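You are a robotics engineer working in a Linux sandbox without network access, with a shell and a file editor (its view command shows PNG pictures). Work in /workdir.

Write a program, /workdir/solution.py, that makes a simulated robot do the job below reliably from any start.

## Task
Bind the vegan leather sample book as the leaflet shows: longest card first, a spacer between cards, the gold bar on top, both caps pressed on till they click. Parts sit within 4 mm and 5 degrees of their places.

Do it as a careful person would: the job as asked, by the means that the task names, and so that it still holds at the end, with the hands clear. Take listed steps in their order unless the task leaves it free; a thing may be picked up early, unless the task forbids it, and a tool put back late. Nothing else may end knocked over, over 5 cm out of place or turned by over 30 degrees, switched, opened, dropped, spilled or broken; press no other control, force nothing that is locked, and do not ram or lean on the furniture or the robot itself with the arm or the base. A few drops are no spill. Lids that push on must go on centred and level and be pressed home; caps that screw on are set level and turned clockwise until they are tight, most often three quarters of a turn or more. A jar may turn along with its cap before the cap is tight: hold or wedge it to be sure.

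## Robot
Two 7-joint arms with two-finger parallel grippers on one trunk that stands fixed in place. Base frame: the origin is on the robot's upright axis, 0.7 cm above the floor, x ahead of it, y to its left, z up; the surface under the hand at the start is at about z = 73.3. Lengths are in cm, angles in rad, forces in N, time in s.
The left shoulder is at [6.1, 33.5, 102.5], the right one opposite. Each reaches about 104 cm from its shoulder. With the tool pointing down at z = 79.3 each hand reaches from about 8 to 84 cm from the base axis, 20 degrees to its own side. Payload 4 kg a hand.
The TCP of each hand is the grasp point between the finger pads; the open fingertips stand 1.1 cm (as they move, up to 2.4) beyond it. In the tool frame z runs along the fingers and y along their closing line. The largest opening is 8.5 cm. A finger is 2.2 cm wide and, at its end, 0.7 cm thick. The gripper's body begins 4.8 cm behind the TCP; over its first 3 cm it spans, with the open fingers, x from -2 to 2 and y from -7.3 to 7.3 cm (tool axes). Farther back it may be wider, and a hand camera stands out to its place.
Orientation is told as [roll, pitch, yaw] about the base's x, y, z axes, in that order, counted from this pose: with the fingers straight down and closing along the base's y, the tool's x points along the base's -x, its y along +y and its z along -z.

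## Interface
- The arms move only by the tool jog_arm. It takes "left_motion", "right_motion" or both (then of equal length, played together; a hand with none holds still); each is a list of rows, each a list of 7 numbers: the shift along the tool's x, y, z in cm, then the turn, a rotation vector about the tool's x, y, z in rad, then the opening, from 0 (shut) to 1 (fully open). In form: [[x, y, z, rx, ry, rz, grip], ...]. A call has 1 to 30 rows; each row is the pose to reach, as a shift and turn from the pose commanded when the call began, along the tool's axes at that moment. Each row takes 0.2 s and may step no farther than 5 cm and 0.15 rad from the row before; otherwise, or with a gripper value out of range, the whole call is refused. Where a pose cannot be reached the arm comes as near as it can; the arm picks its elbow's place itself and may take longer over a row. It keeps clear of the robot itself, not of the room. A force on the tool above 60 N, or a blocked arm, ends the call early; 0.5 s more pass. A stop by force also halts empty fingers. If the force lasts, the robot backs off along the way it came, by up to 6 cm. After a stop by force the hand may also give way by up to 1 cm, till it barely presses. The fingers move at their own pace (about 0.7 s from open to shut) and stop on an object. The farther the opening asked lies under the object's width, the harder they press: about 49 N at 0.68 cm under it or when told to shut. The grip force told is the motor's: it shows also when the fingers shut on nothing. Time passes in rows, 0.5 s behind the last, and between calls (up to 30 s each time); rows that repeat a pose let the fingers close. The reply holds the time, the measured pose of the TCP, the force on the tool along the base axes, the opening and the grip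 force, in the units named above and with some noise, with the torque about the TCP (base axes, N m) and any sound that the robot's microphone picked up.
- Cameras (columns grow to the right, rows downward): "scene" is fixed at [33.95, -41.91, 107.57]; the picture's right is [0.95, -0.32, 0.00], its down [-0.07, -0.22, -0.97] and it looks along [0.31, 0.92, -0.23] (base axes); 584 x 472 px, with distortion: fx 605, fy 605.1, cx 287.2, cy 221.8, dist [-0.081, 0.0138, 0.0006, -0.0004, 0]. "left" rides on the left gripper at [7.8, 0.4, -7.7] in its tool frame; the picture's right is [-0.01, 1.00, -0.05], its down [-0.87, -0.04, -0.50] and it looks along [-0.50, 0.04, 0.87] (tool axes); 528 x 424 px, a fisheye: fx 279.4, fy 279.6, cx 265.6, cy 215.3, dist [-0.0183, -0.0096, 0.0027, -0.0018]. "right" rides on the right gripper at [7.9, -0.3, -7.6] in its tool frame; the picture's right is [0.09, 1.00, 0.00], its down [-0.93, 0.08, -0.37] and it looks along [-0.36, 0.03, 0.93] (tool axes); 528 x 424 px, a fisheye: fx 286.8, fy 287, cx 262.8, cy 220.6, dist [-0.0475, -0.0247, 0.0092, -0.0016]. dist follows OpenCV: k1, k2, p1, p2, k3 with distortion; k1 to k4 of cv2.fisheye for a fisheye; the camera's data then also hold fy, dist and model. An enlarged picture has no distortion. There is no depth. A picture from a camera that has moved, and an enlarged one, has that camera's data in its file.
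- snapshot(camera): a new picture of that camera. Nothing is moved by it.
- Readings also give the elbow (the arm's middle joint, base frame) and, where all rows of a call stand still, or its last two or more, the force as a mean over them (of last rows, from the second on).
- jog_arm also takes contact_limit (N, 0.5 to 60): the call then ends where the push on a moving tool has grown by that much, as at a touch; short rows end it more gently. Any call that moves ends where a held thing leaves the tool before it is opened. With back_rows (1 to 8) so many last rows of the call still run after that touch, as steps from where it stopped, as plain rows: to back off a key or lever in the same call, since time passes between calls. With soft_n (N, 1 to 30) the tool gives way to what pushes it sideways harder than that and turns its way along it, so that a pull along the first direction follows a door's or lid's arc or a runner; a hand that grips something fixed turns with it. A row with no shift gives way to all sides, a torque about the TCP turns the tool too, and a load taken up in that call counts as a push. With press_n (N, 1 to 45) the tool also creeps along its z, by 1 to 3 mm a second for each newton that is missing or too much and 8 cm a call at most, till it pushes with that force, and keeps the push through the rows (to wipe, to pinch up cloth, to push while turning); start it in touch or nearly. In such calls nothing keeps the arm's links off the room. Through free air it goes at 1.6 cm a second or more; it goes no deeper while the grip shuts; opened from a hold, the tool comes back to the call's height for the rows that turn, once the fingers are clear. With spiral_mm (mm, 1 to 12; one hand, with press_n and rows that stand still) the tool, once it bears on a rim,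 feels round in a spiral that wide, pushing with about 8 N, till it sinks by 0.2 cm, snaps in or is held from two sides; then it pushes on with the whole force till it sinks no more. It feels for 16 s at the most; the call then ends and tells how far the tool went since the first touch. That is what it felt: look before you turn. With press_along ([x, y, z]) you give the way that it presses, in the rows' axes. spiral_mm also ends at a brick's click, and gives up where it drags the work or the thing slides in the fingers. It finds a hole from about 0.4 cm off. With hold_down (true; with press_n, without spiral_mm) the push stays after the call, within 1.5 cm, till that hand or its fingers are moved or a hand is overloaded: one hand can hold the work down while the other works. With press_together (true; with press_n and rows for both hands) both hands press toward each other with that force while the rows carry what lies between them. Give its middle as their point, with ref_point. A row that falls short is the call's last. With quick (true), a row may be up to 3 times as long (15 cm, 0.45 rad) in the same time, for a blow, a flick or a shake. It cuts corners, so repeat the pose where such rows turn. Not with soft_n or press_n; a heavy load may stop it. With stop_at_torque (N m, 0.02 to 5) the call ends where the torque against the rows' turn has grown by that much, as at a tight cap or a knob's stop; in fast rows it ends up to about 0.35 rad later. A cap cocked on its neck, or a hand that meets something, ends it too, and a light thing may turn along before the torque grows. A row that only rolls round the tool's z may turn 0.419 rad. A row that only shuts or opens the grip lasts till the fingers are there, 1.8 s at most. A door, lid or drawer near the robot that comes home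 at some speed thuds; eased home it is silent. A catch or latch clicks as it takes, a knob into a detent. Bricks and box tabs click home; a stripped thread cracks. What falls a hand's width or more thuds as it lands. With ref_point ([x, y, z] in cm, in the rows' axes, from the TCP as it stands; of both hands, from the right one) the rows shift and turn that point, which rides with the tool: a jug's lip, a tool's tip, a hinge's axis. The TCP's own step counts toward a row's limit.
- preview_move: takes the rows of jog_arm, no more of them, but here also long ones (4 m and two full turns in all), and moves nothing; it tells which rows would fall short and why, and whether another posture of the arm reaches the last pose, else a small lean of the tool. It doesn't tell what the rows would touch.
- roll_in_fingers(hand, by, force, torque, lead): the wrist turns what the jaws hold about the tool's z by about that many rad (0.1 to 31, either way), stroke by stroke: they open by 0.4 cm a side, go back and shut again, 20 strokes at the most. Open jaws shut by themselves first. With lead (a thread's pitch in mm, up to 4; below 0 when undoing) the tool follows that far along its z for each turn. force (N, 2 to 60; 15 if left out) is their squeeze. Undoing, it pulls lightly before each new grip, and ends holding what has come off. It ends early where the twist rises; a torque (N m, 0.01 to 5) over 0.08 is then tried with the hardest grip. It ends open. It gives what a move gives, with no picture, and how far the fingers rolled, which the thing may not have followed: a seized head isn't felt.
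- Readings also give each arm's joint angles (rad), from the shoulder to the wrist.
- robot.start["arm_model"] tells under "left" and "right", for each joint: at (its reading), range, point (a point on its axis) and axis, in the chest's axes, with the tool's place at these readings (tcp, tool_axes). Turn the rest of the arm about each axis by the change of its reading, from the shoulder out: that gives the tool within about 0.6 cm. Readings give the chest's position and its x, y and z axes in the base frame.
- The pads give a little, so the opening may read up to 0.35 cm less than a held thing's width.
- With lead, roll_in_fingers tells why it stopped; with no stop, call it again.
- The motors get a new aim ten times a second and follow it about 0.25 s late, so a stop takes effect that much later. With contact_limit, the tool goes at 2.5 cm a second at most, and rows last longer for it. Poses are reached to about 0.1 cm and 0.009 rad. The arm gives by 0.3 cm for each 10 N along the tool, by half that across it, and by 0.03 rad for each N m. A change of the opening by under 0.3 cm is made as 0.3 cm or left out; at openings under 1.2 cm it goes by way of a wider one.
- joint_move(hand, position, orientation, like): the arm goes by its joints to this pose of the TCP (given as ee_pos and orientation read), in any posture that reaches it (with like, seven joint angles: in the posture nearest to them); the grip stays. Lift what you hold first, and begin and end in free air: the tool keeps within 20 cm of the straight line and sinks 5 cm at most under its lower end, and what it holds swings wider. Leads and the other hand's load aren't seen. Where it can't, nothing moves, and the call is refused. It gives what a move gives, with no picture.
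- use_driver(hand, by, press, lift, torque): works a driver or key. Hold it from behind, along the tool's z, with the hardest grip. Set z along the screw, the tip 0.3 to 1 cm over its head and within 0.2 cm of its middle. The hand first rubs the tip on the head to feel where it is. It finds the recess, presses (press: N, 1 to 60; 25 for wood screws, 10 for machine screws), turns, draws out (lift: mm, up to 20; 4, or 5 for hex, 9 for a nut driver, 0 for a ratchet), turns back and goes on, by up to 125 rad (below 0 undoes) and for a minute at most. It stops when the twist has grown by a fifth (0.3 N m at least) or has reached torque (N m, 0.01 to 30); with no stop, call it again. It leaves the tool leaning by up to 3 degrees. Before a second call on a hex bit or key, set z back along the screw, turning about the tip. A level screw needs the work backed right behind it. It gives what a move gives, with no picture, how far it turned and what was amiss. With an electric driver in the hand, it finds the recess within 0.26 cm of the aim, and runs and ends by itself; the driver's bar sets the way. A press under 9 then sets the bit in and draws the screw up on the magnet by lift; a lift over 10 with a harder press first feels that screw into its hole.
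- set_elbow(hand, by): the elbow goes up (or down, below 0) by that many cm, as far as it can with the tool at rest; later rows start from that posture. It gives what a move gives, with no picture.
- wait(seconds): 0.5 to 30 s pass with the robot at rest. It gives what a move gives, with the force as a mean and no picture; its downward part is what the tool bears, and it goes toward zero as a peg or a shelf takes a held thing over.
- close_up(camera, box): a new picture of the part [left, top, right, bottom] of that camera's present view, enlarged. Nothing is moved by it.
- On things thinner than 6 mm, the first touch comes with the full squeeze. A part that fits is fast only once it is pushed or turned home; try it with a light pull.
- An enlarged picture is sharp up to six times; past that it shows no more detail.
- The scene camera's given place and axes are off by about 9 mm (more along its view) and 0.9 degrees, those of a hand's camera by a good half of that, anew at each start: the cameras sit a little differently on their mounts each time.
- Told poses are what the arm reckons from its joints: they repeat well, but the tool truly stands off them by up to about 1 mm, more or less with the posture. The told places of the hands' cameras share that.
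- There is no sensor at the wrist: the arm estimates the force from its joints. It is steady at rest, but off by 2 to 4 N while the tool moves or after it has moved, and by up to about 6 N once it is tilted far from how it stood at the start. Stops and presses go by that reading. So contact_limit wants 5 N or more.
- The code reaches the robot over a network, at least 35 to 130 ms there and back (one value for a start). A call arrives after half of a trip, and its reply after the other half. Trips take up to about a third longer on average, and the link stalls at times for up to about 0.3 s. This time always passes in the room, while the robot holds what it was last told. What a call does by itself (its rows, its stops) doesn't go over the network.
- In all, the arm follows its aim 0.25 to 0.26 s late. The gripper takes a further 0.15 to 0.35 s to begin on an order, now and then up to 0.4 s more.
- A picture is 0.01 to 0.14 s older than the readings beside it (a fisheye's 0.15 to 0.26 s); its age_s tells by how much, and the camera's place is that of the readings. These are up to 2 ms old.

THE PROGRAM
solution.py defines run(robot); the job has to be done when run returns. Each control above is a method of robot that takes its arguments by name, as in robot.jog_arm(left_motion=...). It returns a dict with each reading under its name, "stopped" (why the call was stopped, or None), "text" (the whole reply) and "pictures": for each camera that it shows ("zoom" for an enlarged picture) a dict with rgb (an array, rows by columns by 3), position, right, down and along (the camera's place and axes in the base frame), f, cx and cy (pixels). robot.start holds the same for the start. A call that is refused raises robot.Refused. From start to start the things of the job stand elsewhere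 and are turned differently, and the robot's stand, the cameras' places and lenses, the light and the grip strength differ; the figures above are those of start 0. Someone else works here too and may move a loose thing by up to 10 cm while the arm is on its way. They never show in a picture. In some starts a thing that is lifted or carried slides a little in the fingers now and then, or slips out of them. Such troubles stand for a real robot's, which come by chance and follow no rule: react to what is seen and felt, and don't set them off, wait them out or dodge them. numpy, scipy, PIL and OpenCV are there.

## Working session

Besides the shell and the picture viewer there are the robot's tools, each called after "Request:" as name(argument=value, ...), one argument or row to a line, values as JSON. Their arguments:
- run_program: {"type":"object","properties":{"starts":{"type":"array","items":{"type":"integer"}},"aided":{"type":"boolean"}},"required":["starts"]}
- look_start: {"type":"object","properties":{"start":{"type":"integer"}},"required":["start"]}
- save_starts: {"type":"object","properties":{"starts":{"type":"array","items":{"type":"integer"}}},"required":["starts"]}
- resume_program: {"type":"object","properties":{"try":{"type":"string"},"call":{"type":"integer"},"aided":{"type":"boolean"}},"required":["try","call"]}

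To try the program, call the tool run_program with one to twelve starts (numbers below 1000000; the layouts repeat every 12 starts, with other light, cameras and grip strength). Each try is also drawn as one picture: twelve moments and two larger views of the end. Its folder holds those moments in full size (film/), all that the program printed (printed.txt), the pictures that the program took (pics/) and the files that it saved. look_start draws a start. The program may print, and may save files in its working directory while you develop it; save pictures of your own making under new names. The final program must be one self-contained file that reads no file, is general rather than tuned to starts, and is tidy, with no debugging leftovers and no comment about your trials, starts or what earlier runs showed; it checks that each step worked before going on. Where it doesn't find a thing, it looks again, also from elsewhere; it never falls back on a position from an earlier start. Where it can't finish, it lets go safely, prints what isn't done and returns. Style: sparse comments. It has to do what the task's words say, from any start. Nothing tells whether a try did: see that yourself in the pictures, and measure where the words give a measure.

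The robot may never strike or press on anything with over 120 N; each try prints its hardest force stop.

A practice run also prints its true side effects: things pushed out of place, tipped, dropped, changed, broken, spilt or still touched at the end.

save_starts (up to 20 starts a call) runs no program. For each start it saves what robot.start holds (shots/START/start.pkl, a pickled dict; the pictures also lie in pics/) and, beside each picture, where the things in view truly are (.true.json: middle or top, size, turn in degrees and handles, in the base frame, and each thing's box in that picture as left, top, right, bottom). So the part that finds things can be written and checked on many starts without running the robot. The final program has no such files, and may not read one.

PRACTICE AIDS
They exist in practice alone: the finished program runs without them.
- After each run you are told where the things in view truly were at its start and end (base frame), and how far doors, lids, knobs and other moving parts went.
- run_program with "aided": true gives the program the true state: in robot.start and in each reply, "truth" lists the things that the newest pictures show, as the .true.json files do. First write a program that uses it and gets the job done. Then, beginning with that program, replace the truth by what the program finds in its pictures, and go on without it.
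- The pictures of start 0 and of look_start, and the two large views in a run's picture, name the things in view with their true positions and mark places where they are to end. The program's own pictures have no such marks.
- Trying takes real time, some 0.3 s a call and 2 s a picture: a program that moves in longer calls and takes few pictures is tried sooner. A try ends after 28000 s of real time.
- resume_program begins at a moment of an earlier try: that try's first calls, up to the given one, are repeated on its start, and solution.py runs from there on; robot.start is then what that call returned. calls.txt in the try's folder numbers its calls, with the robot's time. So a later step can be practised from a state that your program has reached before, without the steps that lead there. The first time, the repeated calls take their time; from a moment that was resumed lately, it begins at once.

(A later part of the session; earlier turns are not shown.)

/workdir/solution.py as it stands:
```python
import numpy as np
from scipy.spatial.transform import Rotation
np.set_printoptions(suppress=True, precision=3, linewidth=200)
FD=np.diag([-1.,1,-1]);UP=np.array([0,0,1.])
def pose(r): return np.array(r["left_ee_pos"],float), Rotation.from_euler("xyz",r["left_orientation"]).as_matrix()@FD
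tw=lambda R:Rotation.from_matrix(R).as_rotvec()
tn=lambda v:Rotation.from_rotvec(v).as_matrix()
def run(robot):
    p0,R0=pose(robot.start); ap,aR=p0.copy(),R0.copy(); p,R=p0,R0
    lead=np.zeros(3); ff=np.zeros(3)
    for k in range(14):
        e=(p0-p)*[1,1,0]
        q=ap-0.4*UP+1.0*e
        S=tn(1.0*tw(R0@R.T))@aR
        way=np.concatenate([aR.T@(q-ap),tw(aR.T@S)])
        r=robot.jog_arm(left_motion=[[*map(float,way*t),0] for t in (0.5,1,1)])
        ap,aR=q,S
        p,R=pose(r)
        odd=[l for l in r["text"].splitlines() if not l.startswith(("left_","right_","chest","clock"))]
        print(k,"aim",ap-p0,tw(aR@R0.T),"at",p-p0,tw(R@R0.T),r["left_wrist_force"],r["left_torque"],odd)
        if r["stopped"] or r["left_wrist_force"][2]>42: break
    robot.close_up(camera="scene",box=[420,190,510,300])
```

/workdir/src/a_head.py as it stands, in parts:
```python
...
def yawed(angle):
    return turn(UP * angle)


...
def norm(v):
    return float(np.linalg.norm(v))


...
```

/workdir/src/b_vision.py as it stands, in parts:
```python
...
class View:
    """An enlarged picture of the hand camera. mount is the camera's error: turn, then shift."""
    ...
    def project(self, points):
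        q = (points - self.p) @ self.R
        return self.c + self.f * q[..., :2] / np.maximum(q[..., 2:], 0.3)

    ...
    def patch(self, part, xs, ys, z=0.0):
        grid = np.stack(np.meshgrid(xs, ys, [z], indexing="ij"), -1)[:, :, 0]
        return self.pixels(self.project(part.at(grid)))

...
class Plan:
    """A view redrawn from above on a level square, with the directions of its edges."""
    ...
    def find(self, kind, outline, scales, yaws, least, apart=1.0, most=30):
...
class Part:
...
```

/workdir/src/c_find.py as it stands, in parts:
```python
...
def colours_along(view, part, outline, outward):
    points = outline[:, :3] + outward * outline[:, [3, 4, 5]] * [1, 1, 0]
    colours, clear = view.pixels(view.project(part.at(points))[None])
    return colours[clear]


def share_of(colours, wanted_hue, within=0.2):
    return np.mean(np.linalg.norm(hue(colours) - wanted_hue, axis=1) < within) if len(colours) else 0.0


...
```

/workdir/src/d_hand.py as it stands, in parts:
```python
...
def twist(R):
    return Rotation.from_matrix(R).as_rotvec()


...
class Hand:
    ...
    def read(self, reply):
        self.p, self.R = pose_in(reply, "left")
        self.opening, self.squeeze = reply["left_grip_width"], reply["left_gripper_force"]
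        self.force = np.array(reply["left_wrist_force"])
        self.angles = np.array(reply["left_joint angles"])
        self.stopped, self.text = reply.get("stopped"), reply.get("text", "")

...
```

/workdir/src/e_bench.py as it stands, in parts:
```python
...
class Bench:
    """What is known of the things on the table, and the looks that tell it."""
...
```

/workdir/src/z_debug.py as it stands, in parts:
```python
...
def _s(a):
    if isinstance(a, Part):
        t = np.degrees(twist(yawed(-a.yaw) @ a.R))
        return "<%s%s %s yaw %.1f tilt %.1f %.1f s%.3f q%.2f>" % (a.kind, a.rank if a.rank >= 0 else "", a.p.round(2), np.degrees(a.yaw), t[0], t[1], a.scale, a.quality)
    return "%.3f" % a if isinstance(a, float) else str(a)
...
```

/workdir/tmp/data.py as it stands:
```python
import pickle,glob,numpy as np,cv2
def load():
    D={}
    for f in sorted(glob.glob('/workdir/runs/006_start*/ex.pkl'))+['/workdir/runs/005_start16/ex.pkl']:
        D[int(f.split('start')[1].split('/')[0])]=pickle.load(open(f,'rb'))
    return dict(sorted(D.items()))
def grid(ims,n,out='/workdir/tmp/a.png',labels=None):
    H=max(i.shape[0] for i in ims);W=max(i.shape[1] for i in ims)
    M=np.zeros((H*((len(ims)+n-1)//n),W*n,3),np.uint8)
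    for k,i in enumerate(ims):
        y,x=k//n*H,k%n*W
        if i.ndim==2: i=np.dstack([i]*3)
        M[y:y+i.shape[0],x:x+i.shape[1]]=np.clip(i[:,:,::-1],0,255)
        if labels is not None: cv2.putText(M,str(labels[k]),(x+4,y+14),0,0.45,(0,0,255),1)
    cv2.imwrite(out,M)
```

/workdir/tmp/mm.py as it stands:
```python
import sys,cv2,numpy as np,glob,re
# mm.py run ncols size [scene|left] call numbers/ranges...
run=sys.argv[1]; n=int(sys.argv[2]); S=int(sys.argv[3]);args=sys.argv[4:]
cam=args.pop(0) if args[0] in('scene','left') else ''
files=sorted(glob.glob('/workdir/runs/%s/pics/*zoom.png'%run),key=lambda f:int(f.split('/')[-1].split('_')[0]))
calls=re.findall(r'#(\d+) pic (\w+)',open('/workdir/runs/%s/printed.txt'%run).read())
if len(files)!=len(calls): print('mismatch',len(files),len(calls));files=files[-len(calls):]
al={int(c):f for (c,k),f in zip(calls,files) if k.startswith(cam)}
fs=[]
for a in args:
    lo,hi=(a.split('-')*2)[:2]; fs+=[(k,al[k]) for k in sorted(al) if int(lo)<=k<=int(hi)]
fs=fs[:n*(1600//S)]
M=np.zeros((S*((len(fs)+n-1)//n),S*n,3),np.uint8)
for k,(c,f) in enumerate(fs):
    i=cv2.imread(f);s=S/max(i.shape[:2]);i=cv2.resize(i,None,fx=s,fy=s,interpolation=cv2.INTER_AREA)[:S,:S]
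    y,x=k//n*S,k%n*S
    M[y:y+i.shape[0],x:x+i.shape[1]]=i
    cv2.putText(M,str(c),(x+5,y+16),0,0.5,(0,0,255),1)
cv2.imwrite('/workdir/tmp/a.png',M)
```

View /workdir/tmp/a.png

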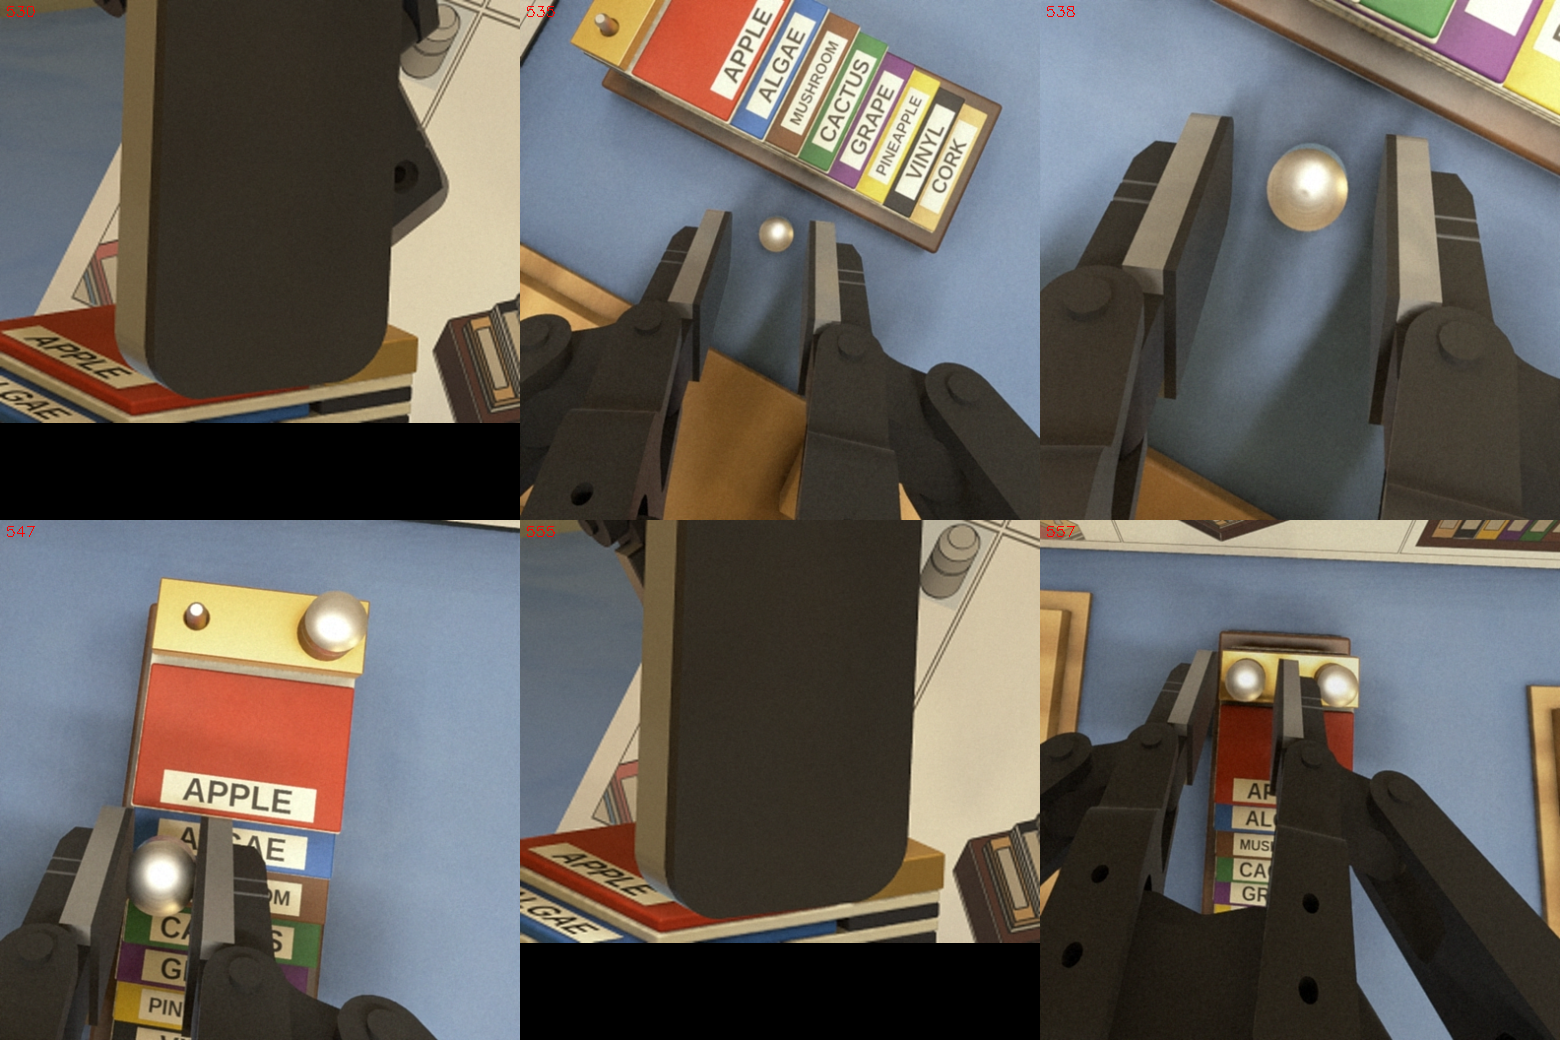

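```bash
cd /workdir; sed -i 's/for t in (0.5,1,1)/for t in (1,)/; s/q=ap-0.4\*UP+1.0\*e/q=ap-0.5*UP+1.0*e+np.array([-0.12,0,0])*(k>0)/; s/S=tn(1.0\*tw/S=tn(0.7*tw/; s/if r\["stopped"\] or/if r["stopped"] or "snap" in r["text"] or/; s/("left_","right_","chest","clock")/("left","right","chest","clock")/' solution.py
```

```text
(no output)
```

Request:
resume_program(
  try="014_start36",
  call=530,
)

```text
start 36: the program ran to its end; ended at 746 s after 9 calls; force stops 0; side effects: sb cap1 is still touched; picture: runs/016_start36/film.png
truly, at the start (base frame, cm): sample book base middle [80.7, 35.2, 76.9], turned -86.0 degrees; cork sample card middle [74.2, 61.5, 75.3], turned -111.0 degrees; spacer strip middle [60.4, 45.5, 75.2], turned -23.0 degrees; vinyl sample card middle [71.4, 20.1, 75.3], turned -107.0 degrees; spacer strip middle [58.8, 41.4, 75.2], turned -16.0 degrees; pineapple sample card middle [69.3, 11.1, 75.3], turned -107.0 degrees; spacer strip middle [57.0, 37.3, 75.2], turned -11.0 degrees; grape sample card middle [72.7, 52.2, 75.3], turned -111.0 degrees; spacer strip middle [55.4, 32.4, 75.2], turned 174.0 degrees; cactus sample card middle [57.1, 24.5, 75.3], turned -107.0 degrees; spacer strip middle [67.3, 42.8, 75.2], turned -12.0 degrees; mushroom sample card middle [61.4, 66.4, 75.3], turned -111.0 degrees; spacer strip middle [65.0, 38.3, 75.2], turned 164.0 degrees; algae sample card middle [55.6, 15.3, 75.3], turned -107.0 degrees; spacer strip middle [63.4, 33.9, 75.2], turned 147.0 degrees; apple sample card middle [59.2, 57.4, 75.3], turned -111.0 degrees
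truly, at the end (base frame, cm): sample book base middle [80.9, 35.2, 77.0], turned -86.0 degrees; cork sample card middle [80.9, 35.2, 75.3], turned -86.0 degrees; vinyl sample card middle [81.5, 35.3, 75.9], turned -86.0 degrees; pineapple sample card middle [82.1, 35.2, 76.4], turned -86.0 degrees; grape sample card middle [82.8, 35.3, 76.9], turned -87.0 degrees; cactus sample card middle [83.4, 35.3, 77.5], turned -86.0 degrees; mushroom sample card middle [84.0, 35.4, 78.0], turned -87.0 degrees; algae sample card middle [84.6, 35.4, 78.5], turned -87.0 degrees; apple sample card middle [85.3, 35.5, 79.1], turned -86.0 degrees; binding bar middle [87.4, 35.6, 79.4], turned -86.0 degrees; post cap middle [75.7, 44.2, 74.0], turned -33.0 degrees; post cap middle [87.4, 33.9, 80.6], turned 136.0 degrees; leaflet middle [101.7, 38.7, 86.3], turned -100.0 degrees; spacer rest middle [61.1, 37.7, 74.2], turned -113.0 degrees; card rest middle [64.0, 17.5, 74.2], turned -107.0 degrees; card rest middle [67.2, 59.2, 74.2], turned -111.0 degrees
0 aim [ 0.   0.  -0.5] [0. 0. 0.] at [ 0.03  0.   -0.17] [ 0.    -0.002 -0.   ] [-1.1, -0.4, 3.7] [0.12, 0.05, 0.1] []
1 aim [-0.15  0.   -1.  ] [-0.     0.001  0.   ] at [ 0.    0.   -0.18] [ 0.001 -0.011 -0.   ] [-0.7, 0.2, 7.0] [-0.02, 0.01, 0.05] []
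2 aim [-0.27  0.   -1.5 ] [-0.001  0.009  0.   ] at [ 0.01  0.   -0.18] [-0.001 -0.009 -0.   ] [0.3, 0.0, 10.7] [0.09, -0.15, 0.07] []
3 aim [-0.4  0.  -2. ] [0.    0.015 0.   ] at [ 0.01 -0.02 -0.19] [ 0.007 -0.009 -0.   ] [-1.6, 0.5, 15.6] [0.01, -0.19, 0.04] []
4 aim [-0.53  0.02 -2.5 ] [-0.004  0.021  0.   ] at [ 0.01 -0.01 -0.19] [ 0.001 -0.011 -0.   ] [-2.4, 0.3, 19.2] [0.04, -0.14, 0.06] []
5 aim [-0.66  0.03 -3.  ] [-0.005  0.029  0.   ] at [ 0.02  0.   -0.2 ] [-0.001 -0.009  0.001] [-2.1, 0.2, 23.1] [0.05, -0.12, 0.05] []
6 aim [-0.8   0.03 -3.5 ] [-0.004  0.036 -0.   ] at [ 0.03  0.   -0.2 ] [-0.001 -0.005 -0.001] [-3.1, 0.2, 28.6] [0.01, 0.11, 0.08] []
7 aim [-0.95  0.03 -4.  ] [-0.003  0.039  0.   ] at [ 0.02  0.02 -0.17] [-0.003 -0.012 -0.002] [-1.7, 0.6, 1.7] [-0.18, 0.11, 0.12] ['stops so far: 1', 'stopped in row 1 (left hand): the arm was blocked; the commanded pose is now the measured one']
```

```bash
cd /workdir; cat > tmp/exp_head.py <<'EOF'
import numpy as np
from scipy.spatial.transform import Rotation
np.set_printoptions(suppress=True, precision=3, linewidth=200)
FD=np.diag([-1.,1,-1]);UP=np.array([0,0,1.])
def pose(r): return np.array(r["left_ee_pos"],float), Rotation.from_euler("xyz",r["left_orientation"]).as_matrix()@FD
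tw=lambda R:Rotation.from_matrix(R).as_rotvec()
tn=lambda v:Rotation.from_rotvec(v).as_matrix()
class H:
    def __init__(s,robot):
        s.robot=robot; s.p0,s.R0=pose(robot.start); s.ap,s.aR=s.p0.copy(),s.R0.copy(); s.p,s.R=s.p0,s.R0; s.g=0
    def go(s,q,S=None,n=1,rest=0,g=None,say=True,**k):
        S=s.aR if S is None else S
        if g is not None: s.g=g/8.5
        way=np.concatenate([s.aR.T@(q-s.ap),tw(s.aR.T@S)])
        r=s.robot.jog_arm(left_motion=[[*map(float,way*min(1,t/n)),s.g] for t in range(1,n+rest+1)],**k)
        s.ap,s.aR=q,S; s.p,s.R=pose(r); s.r=r
        odd=[l for l in r["text"].splitlines() if not l.startswith(("left","right","chest","clock"))]
        if say or odd: print("aim",s.ap-s.p0,"at",s.p-s.p0,tw(s.R@s.R0.T),r["left_wrist_force"],r["left_grip_width"],r["left_gripper_force"],odd)
        if r["stopped"]: s.ap,s.aR=s.p,s.R
        return r
    def press(s,N=9):
        p0,R0=s.ap.copy(),s.aR.copy()
        for k in range(N):
            r=s.go(s.ap-0.5*UP+(p0-s.p)*[1,1,0]+np.array([-0.12,0,0])*(k>0),tn(0.7*tw(R0@s.R.T))@s.aR)
            if r["stopped"] or "snap" in r["text"]: break
        s.go(p0,R0,n=3)
EOF
cat tmp/exp_head.py - > solution.py <<'EOF'
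def run(robot):
    h=H(robot)
    h.go(h.ap,rest=3,g=2.2)
    h.go(h.p0+[0.35,0.02,2.0],n=4)
    robot.close_up(camera="left",box=[200,150,340,290])
    h.go(h.ap,rest=3,g=0)
    h.go(h.p0+[0.35,0.02,1.3],n=4)
    h.press()
EOF
```

```text
(no output)
```

Request:
resume_program(
  try="014_start36",
  call=530,
)

```text
start 36: the program ran to its end; ended at 754 s after 14 calls; force stops 0; side effects: the hand isn't clear of sb cap1; picture: runs/017_start36/film.png
truly, at the start (base frame, cm): sample book base middle [80.7, 35.2, 76.9], turned -86.0 degrees; cork sample card middle [74.2, 61.5, 75.3], turned -111.0 degrees; spacer strip middle [60.4, 45.5, 75.2], turned -23.0 degrees; vinyl sample card middle [71.4, 20.1, 75.3], turned -107.0 degrees; spacer strip middle [58.8, 41.4, 75.2], turned -16.0 degrees; pineapple sample card middle [69.3, 11.1, 75.3], turned -107.0 degrees; spacer strip middle [57.0, 37.3, 75.2], turned -11.0 degrees; grape sample card middle [72.7, 52.2, 75.3], turned -111.0 degrees; spacer strip middle [55.4, 32.4, 75.2], turned 174.0 degrees; cactus sample card middle [57.1, 24.5, 75.3], turned -107.0 degrees; spacer strip middle [67.3, 42.8, 75.2], turned -12.0 degrees; mushroom sample card middle [61.4, 66.4, 75.3], turned -111.0 degrees; spacer strip middle [65.0, 38.3, 75.2], turned 164.0 degrees; algae sample card middle [55.6, 15.3, 75.3], turned -107.0 degrees; spacer strip middle [63.4, 33.9, 75.2], turned 147.0 degrees; apple sample card middle [59.2, 57.4, 75.3], turned -111.0 degrees
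truly, at the end (base frame, cm): sample book base middle [80.9, 35.2, 76.9], turned -87.0 degrees; cork sample card middle [80.8, 35.2, 75.3], turned -87.0 degrees; vinyl sample card middle [81.4, 35.3, 75.8], turned -86.0 degrees; spacer strip middle [87.3, 35.6, 78.1], turned -87.0 degrees; pineapple sample card middle [82.1, 35.2, 76.4], turned -86.0 degrees; spacer strip middle [87.3, 35.6, 77.1], turned -87.0 degrees; grape sample card middle [82.7, 35.3, 76.9], turned -87.0 degrees; cactus sample card middle [83.4, 35.3, 77.4], turned -87.0 degrees; spacer strip middle [87.3, 35.6, 76.0], turned -87.0 degrees; mushroom sample card middle [84.0, 35.4, 78.0], turned -87.0 degrees; spacer strip middle [87.3, 35.6, 77.6], turned 94.0 degrees; algae sample card middle [84.6, 35.4, 78.5], turned -87.0 degrees; spacer strip middle [87.3, 35.6, 76.5], turned 93.0 degrees; apple sample card middle [85.2, 35.5, 79.1], turned -87.0 degrees; binding bar middle [87.3, 35.6, 79.4], turned -87.0 degrees; post cap middle [75.7, 44.2, 74.0], turned -33.0 degrees
aim [0. 0. 0.] at [ 0.   -0.01  0.  ] [0. 0. 0.] [0.4, 0.3, 0.4] 2.24 0.1 []
aim [0.35 0.02 2.  ] at [0.33 0.04 2.03] [0. 0. 0.] [-0.2, 1.0, -1.8] 2.24 0.1 []
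aim [0.35 0.02 2.  ] at [0.33 0.   2.02] [0. 0. 0.] [-0.3, 1.1, -2.0] 0.0 47.6 []
aim [0.35 0.02 1.3 ] at [0.33 0.03 1.27] [0. 0. 0.] [-0.5, 1.3, -0.2] 0.0 47.9 []
aim [0.37 0.01 0.8 ] at [0.38 0.05 0.96] [ 0.    -0.002 -0.   ] [0.1, 0.0, 2.2] 0.0 56.9 []
aim [ 0.22 -0.02  0.3 ] at [0.35 0.03 0.94] [ 0.002 -0.007  0.001] [1.1, 0.4, 6.6] 0.0 56.6 []
aim [ 0.1  -0.03 -0.2 ] at [0.36 0.02 0.93] [ 0.002 -0.004  0.003] [0.9, 0.3, 10.5] 0.0 56.6 []
aim [-0.03 -0.03 -0.7 ] at [0.33 0.02 0.92] [ 0.001 -0.009  0.001] [0.8, 0.5, 14.6] 0.0 56.6 []
aim [-0.13 -0.03 -1.2 ] at [0.34 0.03 0.88] [-0.004 -0.007  0.   ] [-2.1, 0.5, 19.4] 0.0 56.2 []
aim [-0.24 -0.04 -1.7 ] at [0.33 0.02 0.87] [-0.001 -0.011  0.002] [-1.1, 0.4, 23.1] 0.0 56.7 []
aim [-0.34 -0.04 -2.2 ] at [0.37 0.04 0.86] [-0.005 -0.007 -0.006] [-3.0, 0.2, 28.6] 0.0 56.9 []
aim [-0.48 -0.06 -2.7 ] at [0.37 0.04 0.93] [ 0.005 -0.005  0.005] [-0.4, -0.4, 3.5] 0.0 57.5 ['stops so far: 1', 'stopped in row 1 (left hand): the arm was blocked; the commanded pose is now the measured one']
aim [0.35 0.02 1.3 ] at [ 0.37 -0.05  1.11] [-0.     0.002  0.005] [1.5, 0.3, 0.5] 0.0 47.9 ['stops so far: 1']
```

```bash
cd /workdir; cat tmp/exp_head.py - > solution.py <<'EOF'
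def run(robot):
    h=H(robot)
    h.go(h.ap-0.2*UP)
    p0,R0=h.ap.copy(),h.aR.copy()
    S=np.array([6.1,33.5,102.5]); arm=p0-S
    def bent(F):
        T=tn(np.cross(arm,-UP)*F/100/550)
        return S+T@arm,T@R0
    for F in (20,30,34,38,42,46):
        h.go(*bent(3),n=1)
        rows=[]
        for f in (12,20,F,F,20,3):
            q,Q=bent(f); rows.append([*map(float,np.concatenate([h.aR.T@(q-h.ap),tw(h.aR.T@Q)])),0])
        t=h.r["clock"]
        r=robot.jog_arm(left_motion=rows)
        h.p,h.R=pose(r)
        print(F,r["clock"]-t,h.p-p0,r["left_wrist_force"],[l for l in r["text"].splitlines() if not l.startswith(("left","right","chest","clock"))])
        if r["stopped"]: h.ap,h.aR=h.p,h.R
        if "snap" in r["text"]: break
    h.go(*bent(3),n=1)
    h.go(*bent(-8),n=2)
EOF
```

```text
(no output)
```

Request:
resume_program(
  try="014_start36",
  call=530,
)

```text
start 36: the program ran to its end; ended at 750 s after 9 calls; force stops 0; side effects: sb cap1 is still touched; picture: runs/018_start36/film.png
truly, at the start (base frame, cm): sample book base middle [80.7, 35.2, 76.9], turned -86.0 degrees; cork sample card middle [74.2, 61.5, 75.3], turned -111.0 degrees; spacer strip middle [60.4, 45.5, 75.2], turned -23.0 degrees; vinyl sample card middle [71.4, 20.1, 75.3], turned -107.0 degrees; spacer strip middle [58.8, 41.4, 75.2], turned -16.0 degrees; pineapple sample card middle [69.3, 11.1, 75.3], turned -107.0 degrees; spacer strip middle [57.0, 37.3, 75.2], turned -11.0 degrees; grape sample card middle [72.7, 52.2, 75.3], turned -111.0 degrees; spacer strip middle [55.4, 32.4, 75.2], turned 174.0 degrees; cactus sample card middle [57.1, 24.5, 75.3], turned -107.0 degrees; spacer strip middle [67.3, 42.8, 75.2], turned -12.0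 degrees; mushroom sample card middle [61.4, 66.4, 75.3], turned -111.0 degrees; spacer strip middle [65.0, 38.3, 75.2], turned 164.0 degrees; algae sample card middle [55.6, 15.3, 75.3], turned -107.0 degrees; spacer strip middle [63.4, 33.9, 75.2], turned 147.0 degrees; apple sample card middle [59.2, 57.4, 75.3], turned -111.0 degrees
truly, at the end (base frame, cm): sample book base middle [81.1, 35.2, 77.6], turned -87.0 degrees; cork sample card middle [81.1, 35.2, 76.0], turned -87.0 degrees; vinyl sample card middle [81.7, 35.3, 76.5], turned -86.0 degrees; pineapple sample card middle [82.3, 35.3, 77.0], turned -86.0 degrees; grape sample card middle [83.0, 35.4, 77.6], turned -87.0 degrees; cactus sample card middle [83.6, 35.3, 78.1], turned -87.0 degrees; mushroom sample card middle [84.2, 35.4, 78.7], turned -87.0 degrees; algae sample card middle [84.8, 35.5, 79.2], turned -87.0 degrees; apple sample card middle [85.4, 35.6, 79.8], turned -87.0 degrees; binding bar middle [87.5, 35.7, 80.2], turned -87.0 degrees; post cap middle [75.7, 44.2, 74.0], turned -33.0 degrees; post cap middle [87.5, 34.0, 81.3], turned 136.0 degrees; leaflet middle [101.7, 38.7, 86.3], turned -100.0 degrees; spacer rest middle [61.1, 37.7, 74.2], turned -113.0 degrees; card rest middle [64.0, 17.5, 74.2], turned -107.0 degrees; card rest middle [67.2, 59.2, 74.2], turned -111.0 degrees
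aim [ 0.   0.  -0.2] at [ 0.01  0.   -0.16] [0. 0. 0.] [0.0, -0.3, 0.9] 1.47 67.1 []
aim [-0.088 -0.    -0.554] at [-0.03  0.01 -0.16] [ 0.002  0.003 -0.   ] [0.5, 0.3, 4.2] 1.47 66.5 []
20 1.7999999999999545 [-0.02  0.01  0.03] [0.2, 0.6, 3.2] []
aim [-0.088 -0.    -0.554] at [-0.03  0.01 -0.16] [ 0.001  0.002 -0.001] [0.3, 0.5, 3.1] 1.47 67.0 []
30 2.0 [-0.04  0.01  0.03] [0.0, 0.9, 3.6] []
aim [-0.088 -0.    -0.554] at [-0.04  0.01 -0.16] [ 0.004  0.002 -0.001] [0.5, 1.1, 3.6] 1.47 66.4 []
34 1.8000000000000682 [-0.02  0.   -0.05] [1.6, 0.9, 2.0] ['heard: snap']
aim [-0.088 -0.    -0.554] at [-0.02 -0.01 -0.25] [-0.002  0.002 -0.002] [1.7, 0.7, 1.7] 1.47 67.2 []
aim [0.227 0.001 0.745] at [0.14 0.02 0.56] [-0.001 -0.009 -0.001] [-1.2, -0.3, -2.5] 1.47 66.2 []
```

```bash
cd /workdir; for s in 38 39; do grep -n 'cap' runs/014_start$s/printed.txt | grep -v '^.*===' | cut -c1-170 | sed 's/tilt [-0-9. ]*//g' | head -24; echo; done; python3 - <<'EOF'
import cv2
ims=[cv2.imread(f'/workdir/runs/014_start{s}/film.png') for s in (38,39,43,44)]
print(ims[0].shape)
EOF
ls runs/014_start38/ runs/014_start38/film
```

```text
76:stock <cap [86.64 66.11 74.81] yaw 12.3 s1.032 q0.45>
77:stock <cap [87.64 67.91 74.81] yaw -1.3 s1.032 q0.44>
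78:stock <cap [88.15 31.55 74.81] yaw -18.1 s1.032 q0.42>
745:NOT THERE <cap [86.64 66.11 74.81] yaw 7.0 s1.032 q0.45>
750:NOT THERE <cap [87.64 67.91 74.81] yaw 22.8 s1.032 q0.44>
756:NOT THERE <cap [88.15 31.55 74.81] yaw -1.4 s1.032 q0.42>
763:stock <cap [91.38 31.05 74.81] yaw 10.0 s1.032 q0.39>
764:stock <cap [91.37 34.67 74.81] yaw -5.4 s1.032 q0.37>
769:NOT THERE <cap [91.38 31.05 74.81] yaw -1.7 s1.032 q0.39>
774:NOT THERE <cap [91.37 34.67 74.81] yaw 0.8 s1.032 q0.37>
790:stock <cap [89.72 66.4  74.81] yaw 3.2 s1.032 q0.45>
791:stock <cap [90.87 68.18 74.81] yaw 3.4 s1.032 q0.44>
792:stock <cap [89.76 31.77 74.81] yaw -4.3 s1.032 q0.43>
793:stock <cap [93.28 34.12 74.81] yaw -14.9 s1.032 q0.42>
794:stock <cap [93.3  30.87 74.81] yaw -7.2 s1.032 q0.42>
800:NOT THERE <cap [93.28 34.12 74.81] yaw 0.4 s1.032 q0.42>
805:NOT THERE <cap [93.3  30.87 74.81] yaw -1.7 s1.032 q0.42>
810:NOT THERE <cap [89.76 31.77 74.81] yaw -1.2 s1.032 q0.43>
837:    self.keep_trying(self.add_cap, hole)
843:  File "solution.py", line 1106, in add_cap
844:    self.pick("cap", -1)

116:stock <cap [86.43 46.09 75.29] yaw 16.2 s0.923 q0.46>
117:stock <cap [79.53 76.54 75.29] yaw 23.4 s0.923 q0.46>
118:stock <cap [80.11 78.38 75.29] yaw 14.6 s0.923 q0.45>
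119:stock <cap [83.67 45.75 75.29] yaw -0.1 s0.923 q0.44>
120:stock <cap [83.24 75.13 75.29] yaw 5.9 s0.923 q0.43>
855:NOT THERE <cap [86.43 46.09 75.29] yaw 8.9 s0.923 q0.46>
860:NOT THERE <cap [83.67 45.75 75.29] yaw 8.9 s0.923 q0.44>
866:NOT THERE <cap [83.24 75.13 75.29] yaw 28.3 s0.923 q0.43>
871:NOT THERE <cap [79.53 76.54 75.29] yaw 0.3 s0.923 q0.46>
876:NOT THERE <cap [80.11 78.38 75.29] yaw 31.1 s0.923 q0.45>
883:stock <cap [83.82 79.53 75.29] yaw 11.0 s0.923 q0.44>
884:stock <cap [83.1  77.95 75.29] yaw 3.5 s0.923 q0.42>
911:    self.keep_trying(self.add_cap, hole)
917:  File "solution.py", line 1106, in add_cap
918:    self.pick("cap", -1)

(1000, 1280, 3)
runs/014_start38/:
calls.txt
ex.pkl
film
film.png
pics
printed.txt
solution.py
states.pkl

runs/014_start38/film:
00_0s.png
01_33s.png
02_76s.png
03_105s.png
04_151s.png
05_188s.png
06_263s.png
07_327s.png
08_454s.png
09_564s.png
10_735s.png
11_805s.png
```

```bash
cd /workdir; python3 tmp/mm.py 014_start38 3 420 1-16; cp tmp/a.png tmp/b.png; python3 tmp/mm.py 014_start39 3 420 1-16; python3 -c "
import cv2,numpy as np
cv2.imwrite('/workdir/tmp/a.png',np.vstack([cv2.imread('/workdir/tmp/b.png'),cv2.imread('/workdir/tmp/a.png')]))"
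```

```text
(no output)
```

View /workdir/tmp/a.png

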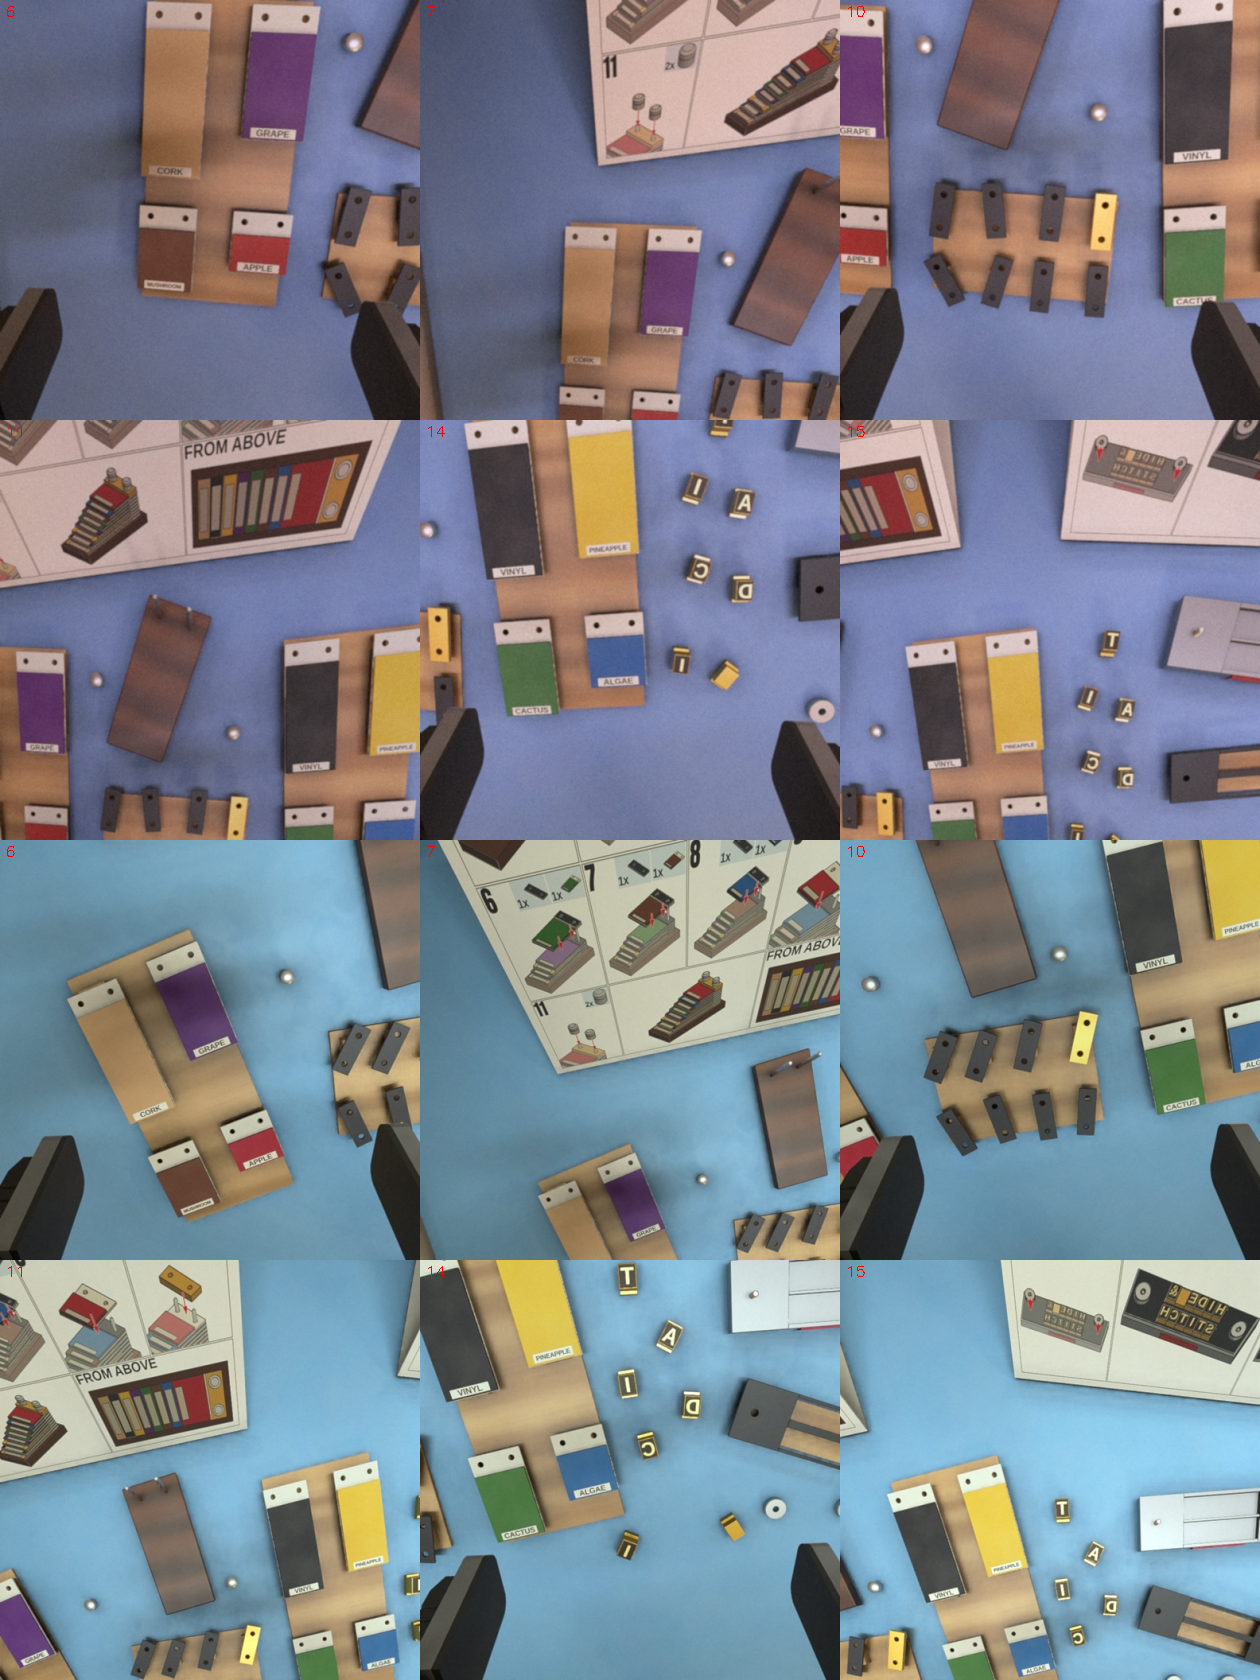

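```bash
cd /workdir; nproc; ls shots; ls runs/*/ex.pkl | tr '\n' ' '; cat > tmp/v.py <<'EOF'
import sys,time,pickle;sys.path.insert(0,'/workdir/tmp')
from data import *
import glob
for f in sorted(glob.glob('/workdir/src/[a-y]_*.py')): exec(compile(open(f).read(),f,'exec'))
np.set_printoptions(suppress=True,precision=3,linewidth=170)
def S(a):
    if isinstance(a, Part):
        t = np.degrees(twist(yawed(-a.yaw) @ a.R))
        return "<%s%s %s yaw %.1f tilt %.1f %.1f s%.3f q%.2f>" % (a.kind, a.rank if a.rank >= 0 else "", a.p.round(2), np.degrees(a.yaw), t[0], t[1], a.scale, a.quality)
    return "%.3f" % a if isinstance(a, float) else str(a)
def say(*a): print(*map(S,a))
def log(*a): pass
def V(p,m=None): return View(p,p['tp'],p['tR'],p['w'],p.get('mount',np.zeros(6)) if m is None else m)
def draw(v,items,up=1):
    im=v.image.copy();im[v.clear==0]*=np.array([0.6,1.3,0.6]);im=np.clip(im,0,255).astype(np.uint8)
    im=cv2.resize(im,None,fx=up,fy=up,interpolation=cv2.INTER_CUBIC if up>1 else cv2.INTER_AREA)
    for part,o,txt in items:
        for u in (v.project(part.at(o[:,:3]))+0.5)*up-0.5:
            if 0<=u[0]<im.shape[1]-1 and 0<=u[1]<im.shape[0]-1: im[int(round(u[1])),int(round(u[0]))]=(255,0,255)
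        u=v.project(part.p)*up;cv2.putText(im,txt,(int(u[0])-20,int(u[1])),0,0.4,(0,255,0),1)
    return im
def bench_of(state):
    st=pickle.loads(state); b=Bench(None)
    for k,v in st['bench'].items():
        setattr(b,k,[Part(**x) for x in v] if isinstance(v,list) else Part(**v) if isinstance(v,dict) else v)
    return b,st
def run_data(d):
    return pickle.load(open(d+'/ex.pkl','rb')),pickle.load(open(d+'/states.pkl','rb'))
EOF
cat > tmp/c1.py <<'EOF'
from v import *
from multiprocessing import Pool
def work(d):
    ex,states=run_data(d); b,st=bench_of(states[min(states)])
    out=[]
    for i in range(6):
        view=V(ex[i],st['mount'])
        middle=view.middle(b.table_z+1.2*b.scale)
        res = float(np.clip(0.6 * view.f / norm(view.p - middle), 8, 14))
        for rough in Plan(view, middle, 24, res).find("cap", RIM, b.scale*np.array([.95,1,1.06]), [0], 0.6, 1.0, 20):
            cap = fit([view], rough, RIM, grow=0.05, reaches=(0.15, 0.08, 0.05))
            rings = [colours_along(view, cap, RIM, -d) for d in (0.15, 0.3, 0.45, 0.6, 0.7)]
            if len(rings[3]) < len(RIM) / 2: continue
            dome = np.vstack(rings)
            grey = norm(np.median(hue(dome), axis=0) - hue(b.white))
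            dim, bright = np.percentile(dome.mean(1), [5, 97])
            table = share_of(colours_along(view, cap, RIM, 0.7), b.table_hue)
            im,_=view.patch(replace(cap,R=np.eye(3)),np.linspace(2,-2,80),np.linspace(2,-2,80))
            if table>0.15: out.append((d[-2:],i,cap.p[:2].round(1),np.array([rough.quality,cap.quality,grey,bright/b.white.mean(),dim/bright,rings[3].mean()/bright,table]).round(2),im))
    return out
R=sum(Pool(6).map(work,sorted(glob.glob('/workdir/runs/014_*'))),[])
for k,r in enumerate(R):
    if r[3][2]<0.4: print(k,*r[:4])
grid([r[4] for r in R],14,labels=range(len(R)))
EOF
cd tmp; python3 c1.py
```

```text
2
0
1
10
100003
11
12
13
16
19
2
20
24
3
31
4
5
6
7
8
9
runs/002_start0/ex.pkl runs/003_start0/ex.pkl runs/005_start16/ex.pkl runs/006_start0/ex.pkl runs/006_start1/ex.pkl runs/006_start10/ex.pkl runs/006_start11/ex.pkl runs/006_start2/ex.pkl runs/006_start3/ex.pkl runs/006_start5/ex.pkl runs/006_start6/ex.pkl runs/006_start7/ex.pkl runs/006_start8/ex.pkl runs/006_start9/ex.pkl runs/007_start0/ex.pkl runs/008_start0/ex.pkl runs/009_start0/ex.pkl runs/010_start0/ex.pkl runs/011_start0/ex.pkl runs/012_start0/ex.pkl runs/012_start1/ex.pkl runs/012_start7/ex.pkl runs/013_start0/ex.pkl runs/014_start36/ex.pkl runs/014_start38/ex.pkl runs/014_start39/ex.pkl runs/014_start43/ex.pkl runs/014_start44/ex.pkl runs/014_start46/ex.pkl 0 36 0 [61.2  5.9] [0.85 0.92 0.06 0.98 0.3  0.31 0.75]
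1 36 0 [65.  20.7] [0.6  0.67 0.13 1.09 0.47 1.   0.31]
2 36 1 [79.8 23.7] [0.92 0.62 0.23 1.28 0.46 0.9  1.  ]
3 36 1 [75.7 44.3] [0.91 0.77 0.2  1.23 0.41 0.78 1.  ]
4 36 1 [61.2  5.9] [0.83 0.98 0.06 0.96 0.3  0.31 0.75]
5 36 1 [77.7 -1.1] [0.6  0.81 0.13 0.94 0.25 0.26 0.42]
6 36 3 [79.8 23.7] [0.94 0.83 0.22 1.32 0.49 0.85 1.  ]
7 36 3 [75.6 44.2] [0.94 0.75 0.23 1.32 0.47 0.93 1.  ]
8 38 0 [72.3 57. ] [0.9  0.79 0.31 1.45 0.52 0.91 1.  ]
9 38 1 [72.3 56.9] [0.86 0.58 0.32 1.48 0.51 0.87 1.  ]
10 38 2 [72.2 56.9] [0.9  0.88 0.3  1.54 0.47 0.85 1.  ]
11 38 2 [66.2 40.1] [0.88 0.83 0.32 1.54 0.51 0.96 1.  ]
12 38 3 [66.2 40.1] [0.88 0.52 0.32 1.33 0.51 0.96 1.  ]
13 38 3 [72.2 56.9] [0.88 0.67 0.31 1.32 0.49 0.85 1.  ]
14 38 4 [60.7  8.2] [0.86 0.79 0.17 1.32 0.35 0.42 0.58]
15 38 4 [62.6 12.7] [0.84 0.92 0.16 1.21 0.37 0.38 0.85]
16 38 4 [66.2 39.5] [0.73 0.74 0.33 1.45 0.39 0.78 1.  ]
17 38 4 [48.  -0.5] [0.64 0.39 0.27 1.17 0.3  0.86 0.69]
18 38 5 [66.1 40.1] [0.89 0.75 0.33 1.44 0.51 0.89 1.  ]
19 38 5 [60.7  8.2] [0.87 0.79 0.17 1.25 0.37 0.47 0.58]
20 38 5 [62.6 12.8] [0.81 0.94 0.14 1.15 0.39 0.4  0.83]
21 39 0 [62.6 63.4] [0.87 0.71 0.33 1.22 0.51 0.99 1.  ]
22 39 0 [45. 55.] [0.62 0.44 0.38 0.62 0.46 0.5  0.66]
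23 39 1 [62.7 63.5] [0.83 0.17 0.33 1.21 0.41 0.92 1.  ]
24 39 2 [62.6 63.3] [0.91 0.85 0.33 1.19 0.45 0.87 1.  ]
25 39 2 [65.  44.9] [0.87 0.48 0.34 1.19 0.48 0.97 1.  ]
26 39 2 [58.6 42.6] [0.66 0.5  0.25 0.94 0.2  0.87 0.54]
27 39 3 [62.6 63.4] [0.89 0.81 0.34 1.21 0.48 0.88 1.  ]
28 39 3 [65.1 44.8] [0.86 0.56 0.34 1.2  0.51 0.89 1.  ]
29 39 3 [58.7 42.6] [0.66 0.56 0.26 1.   0.31 0.89 0.5 ]
30 39 4 [61.8 14.8] [0.88 0.85 0.11 1.09 0.35 0.39 0.71]
31 39 4 [57.7 19.4] [0.88 0.94 0.12 1.04 0.32 0.33 0.79]
32 39 4 [50.6  6.5] [0.69 0.46 0.32 1.05 0.3  0.8  0.79]
34 39 5 [57.7 19.4] [0.88 0.96 0.12 1.05 0.35 0.35 0.77]
35 39 5 [65.  44.9] [0.88 0.83 0.35 1.22 0.48 0.92 1.  ]
36 39 5 [61.8 14.8] [0.87 0.81 0.16 1.11 0.36 0.4  0.67]
37 43 0 [63.  53.1] [0.9  1.   0.16 1.18 0.78 0.99 1.  ]
38 43 0 [56.6 75.7] [0.62 0.19 0.14 0.9  0.3  0.83 0.23]
39 43 1 [62.9 53. ] [0.89 1.   0.14 1.15 0.75 0.97 1.  ]
40 43 1 [56.6 75.8] [0.63 0.33 0.15 0.83 0.45 0.95 0.25]
41 43 2 [62.9 53. ] [0.93 1.   0.14 1.13 0.67 0.96 1.  ]
42 43 2 [65.8 42.1] [0.89 0.94 0.17 1.14 0.74 0.99 1.  ]
43 43 2 [54.9 55. ] [0.61 0.4  0.14 0.33 0.78 0.85 0.33]
44 43 2 [48.3 47.4] [0.6  0.38 0.16 0.43 0.66 0.7  0.69]
45 43 2 [49.1 43.3] [0.6  0.52 0.17 0.46 0.68 0.71 0.73]
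46 43 3 [62.9 53. ] [0.92 1.   0.13 1.14 0.67 0.95 1.  ]
47 43 3 [65.8 42.1] [0.89 0.83 0.16 1.15 0.77 0.99 1.  ]
48 43 4 [57.5 12.8] [0.89 0.92 0.08 1.01 0.35 0.36 0.79]
49 43 4 [59.8  7.7] [0.82 0.77 0.08 1.07 0.37 0.44 0.6 ]
51 43 5 [65.8 42. ] [0.92 1.   0.15 1.14 0.69 0.94 1.  ]
52 43 5 [57.5 12.8] [0.86 0.94 0.07 0.95 0.36 0.38 0.81]
53 43 5 [59.8  7.8] [0.84 0.85 0.05 1.03 0.39 0.45 0.58]
54 44 0 [60.6 53.9] [0.91 0.88 0.26 1.46 0.48 0.94 1.  ]
55 44 1 [60.7 53.8] [0.9  0.58 0.27 1.6  0.5  0.93 1.  ]
56 44 1 [55.9 75.9] [0.6  0.46 0.12 1.01 0.37 0.94 0.4 ]
57 44 2 [61.3 47. ] [0.94 0.98 0.21 1.51 0.49 0.87 1.  ]
58 44 2 [60.6 53.8] [0.93 1.   0.21 1.54 0.49 0.88 1.  ]
59 44 3 [61.3 47. ] [0.94 0.94 0.21 1.31 0.5  0.88 1.  ]
60 44 3 [60.6 53.8] [0.93 1.   0.22 1.37 0.48 0.88 1.  ]
61 44 4 [58.9 11.3] [0.88 0.75 0.03 1.36 0.31 0.34 0.67]
62 44 4 [57.4 18.1] [0.86 0.73 0.04 1.32 0.32 0.34 0.81]
63 44 4 [50.9  6.5] [0.68 0.44 0.25 1.47 0.21 0.84 0.79]
64 44 5 [57.3 18. ] [0.88 0.94 0.04 1.2  0.32 0.33 0.79]
65 44 5 [58.9 11.4] [0.86 0.85 0.04 1.26 0.31 0.38 0.67]
66 46 0 [57.4 20.5] [0.84 0.77 0.09 1.01 0.32 0.34 0.81]
67 46 0 [55.8 14.9] [0.82 0.94 0.05 1.07 0.32 0.42 0.81]
68 46 0 [52.3  1.8] [0.68 0.21 0.2  1.18 0.3  0.58 1.  ]
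69 46 0 [69.4 21.5] [0.66 0.73 0.13 1.19 0.42 0.83 1.  ]
70 46 1 [57.6 20.6] [0.63 0.75 0.08 1.1  0.34 0.37 0.72]
71 46 1 [69.4 21.5] [0.6  0.73 0.13 1.27 0.44 0.85 1.  ]
72 46 2 [66.1 61.4] [0.93 0.94 0.17 1.32 0.54 0.96 1.  ]
73 46 2 [63.6 47.2] [0.92 0.52 0.2  1.33 0.61 0.99 1.  ]
74 46 3 [63.5 47.1] [0.93 0.71 0.19 1.36 0.67 0.98 1.  ]
75 46 3 [66.1 61.4] [0.91 0.73 0.18 1.36 0.59 0.97 1.  ]
76 46 3 [69.5 20.8] [0.67 0.69 0.07 1.26 0.37 0.83 0.73]
77 46 4 [66.2 61.4] [0.92 0.79 0.19 1.34 0.62 1.   1.  ]
78 46 5 [66.1 61.4] [0.93 0.52 0.19 1.27 0.62 0.98 1.  ]
79 46 5 [63.7 47.2] [0.89 0.65 0.18 1.26 0.59 0.98 1.  ]
```

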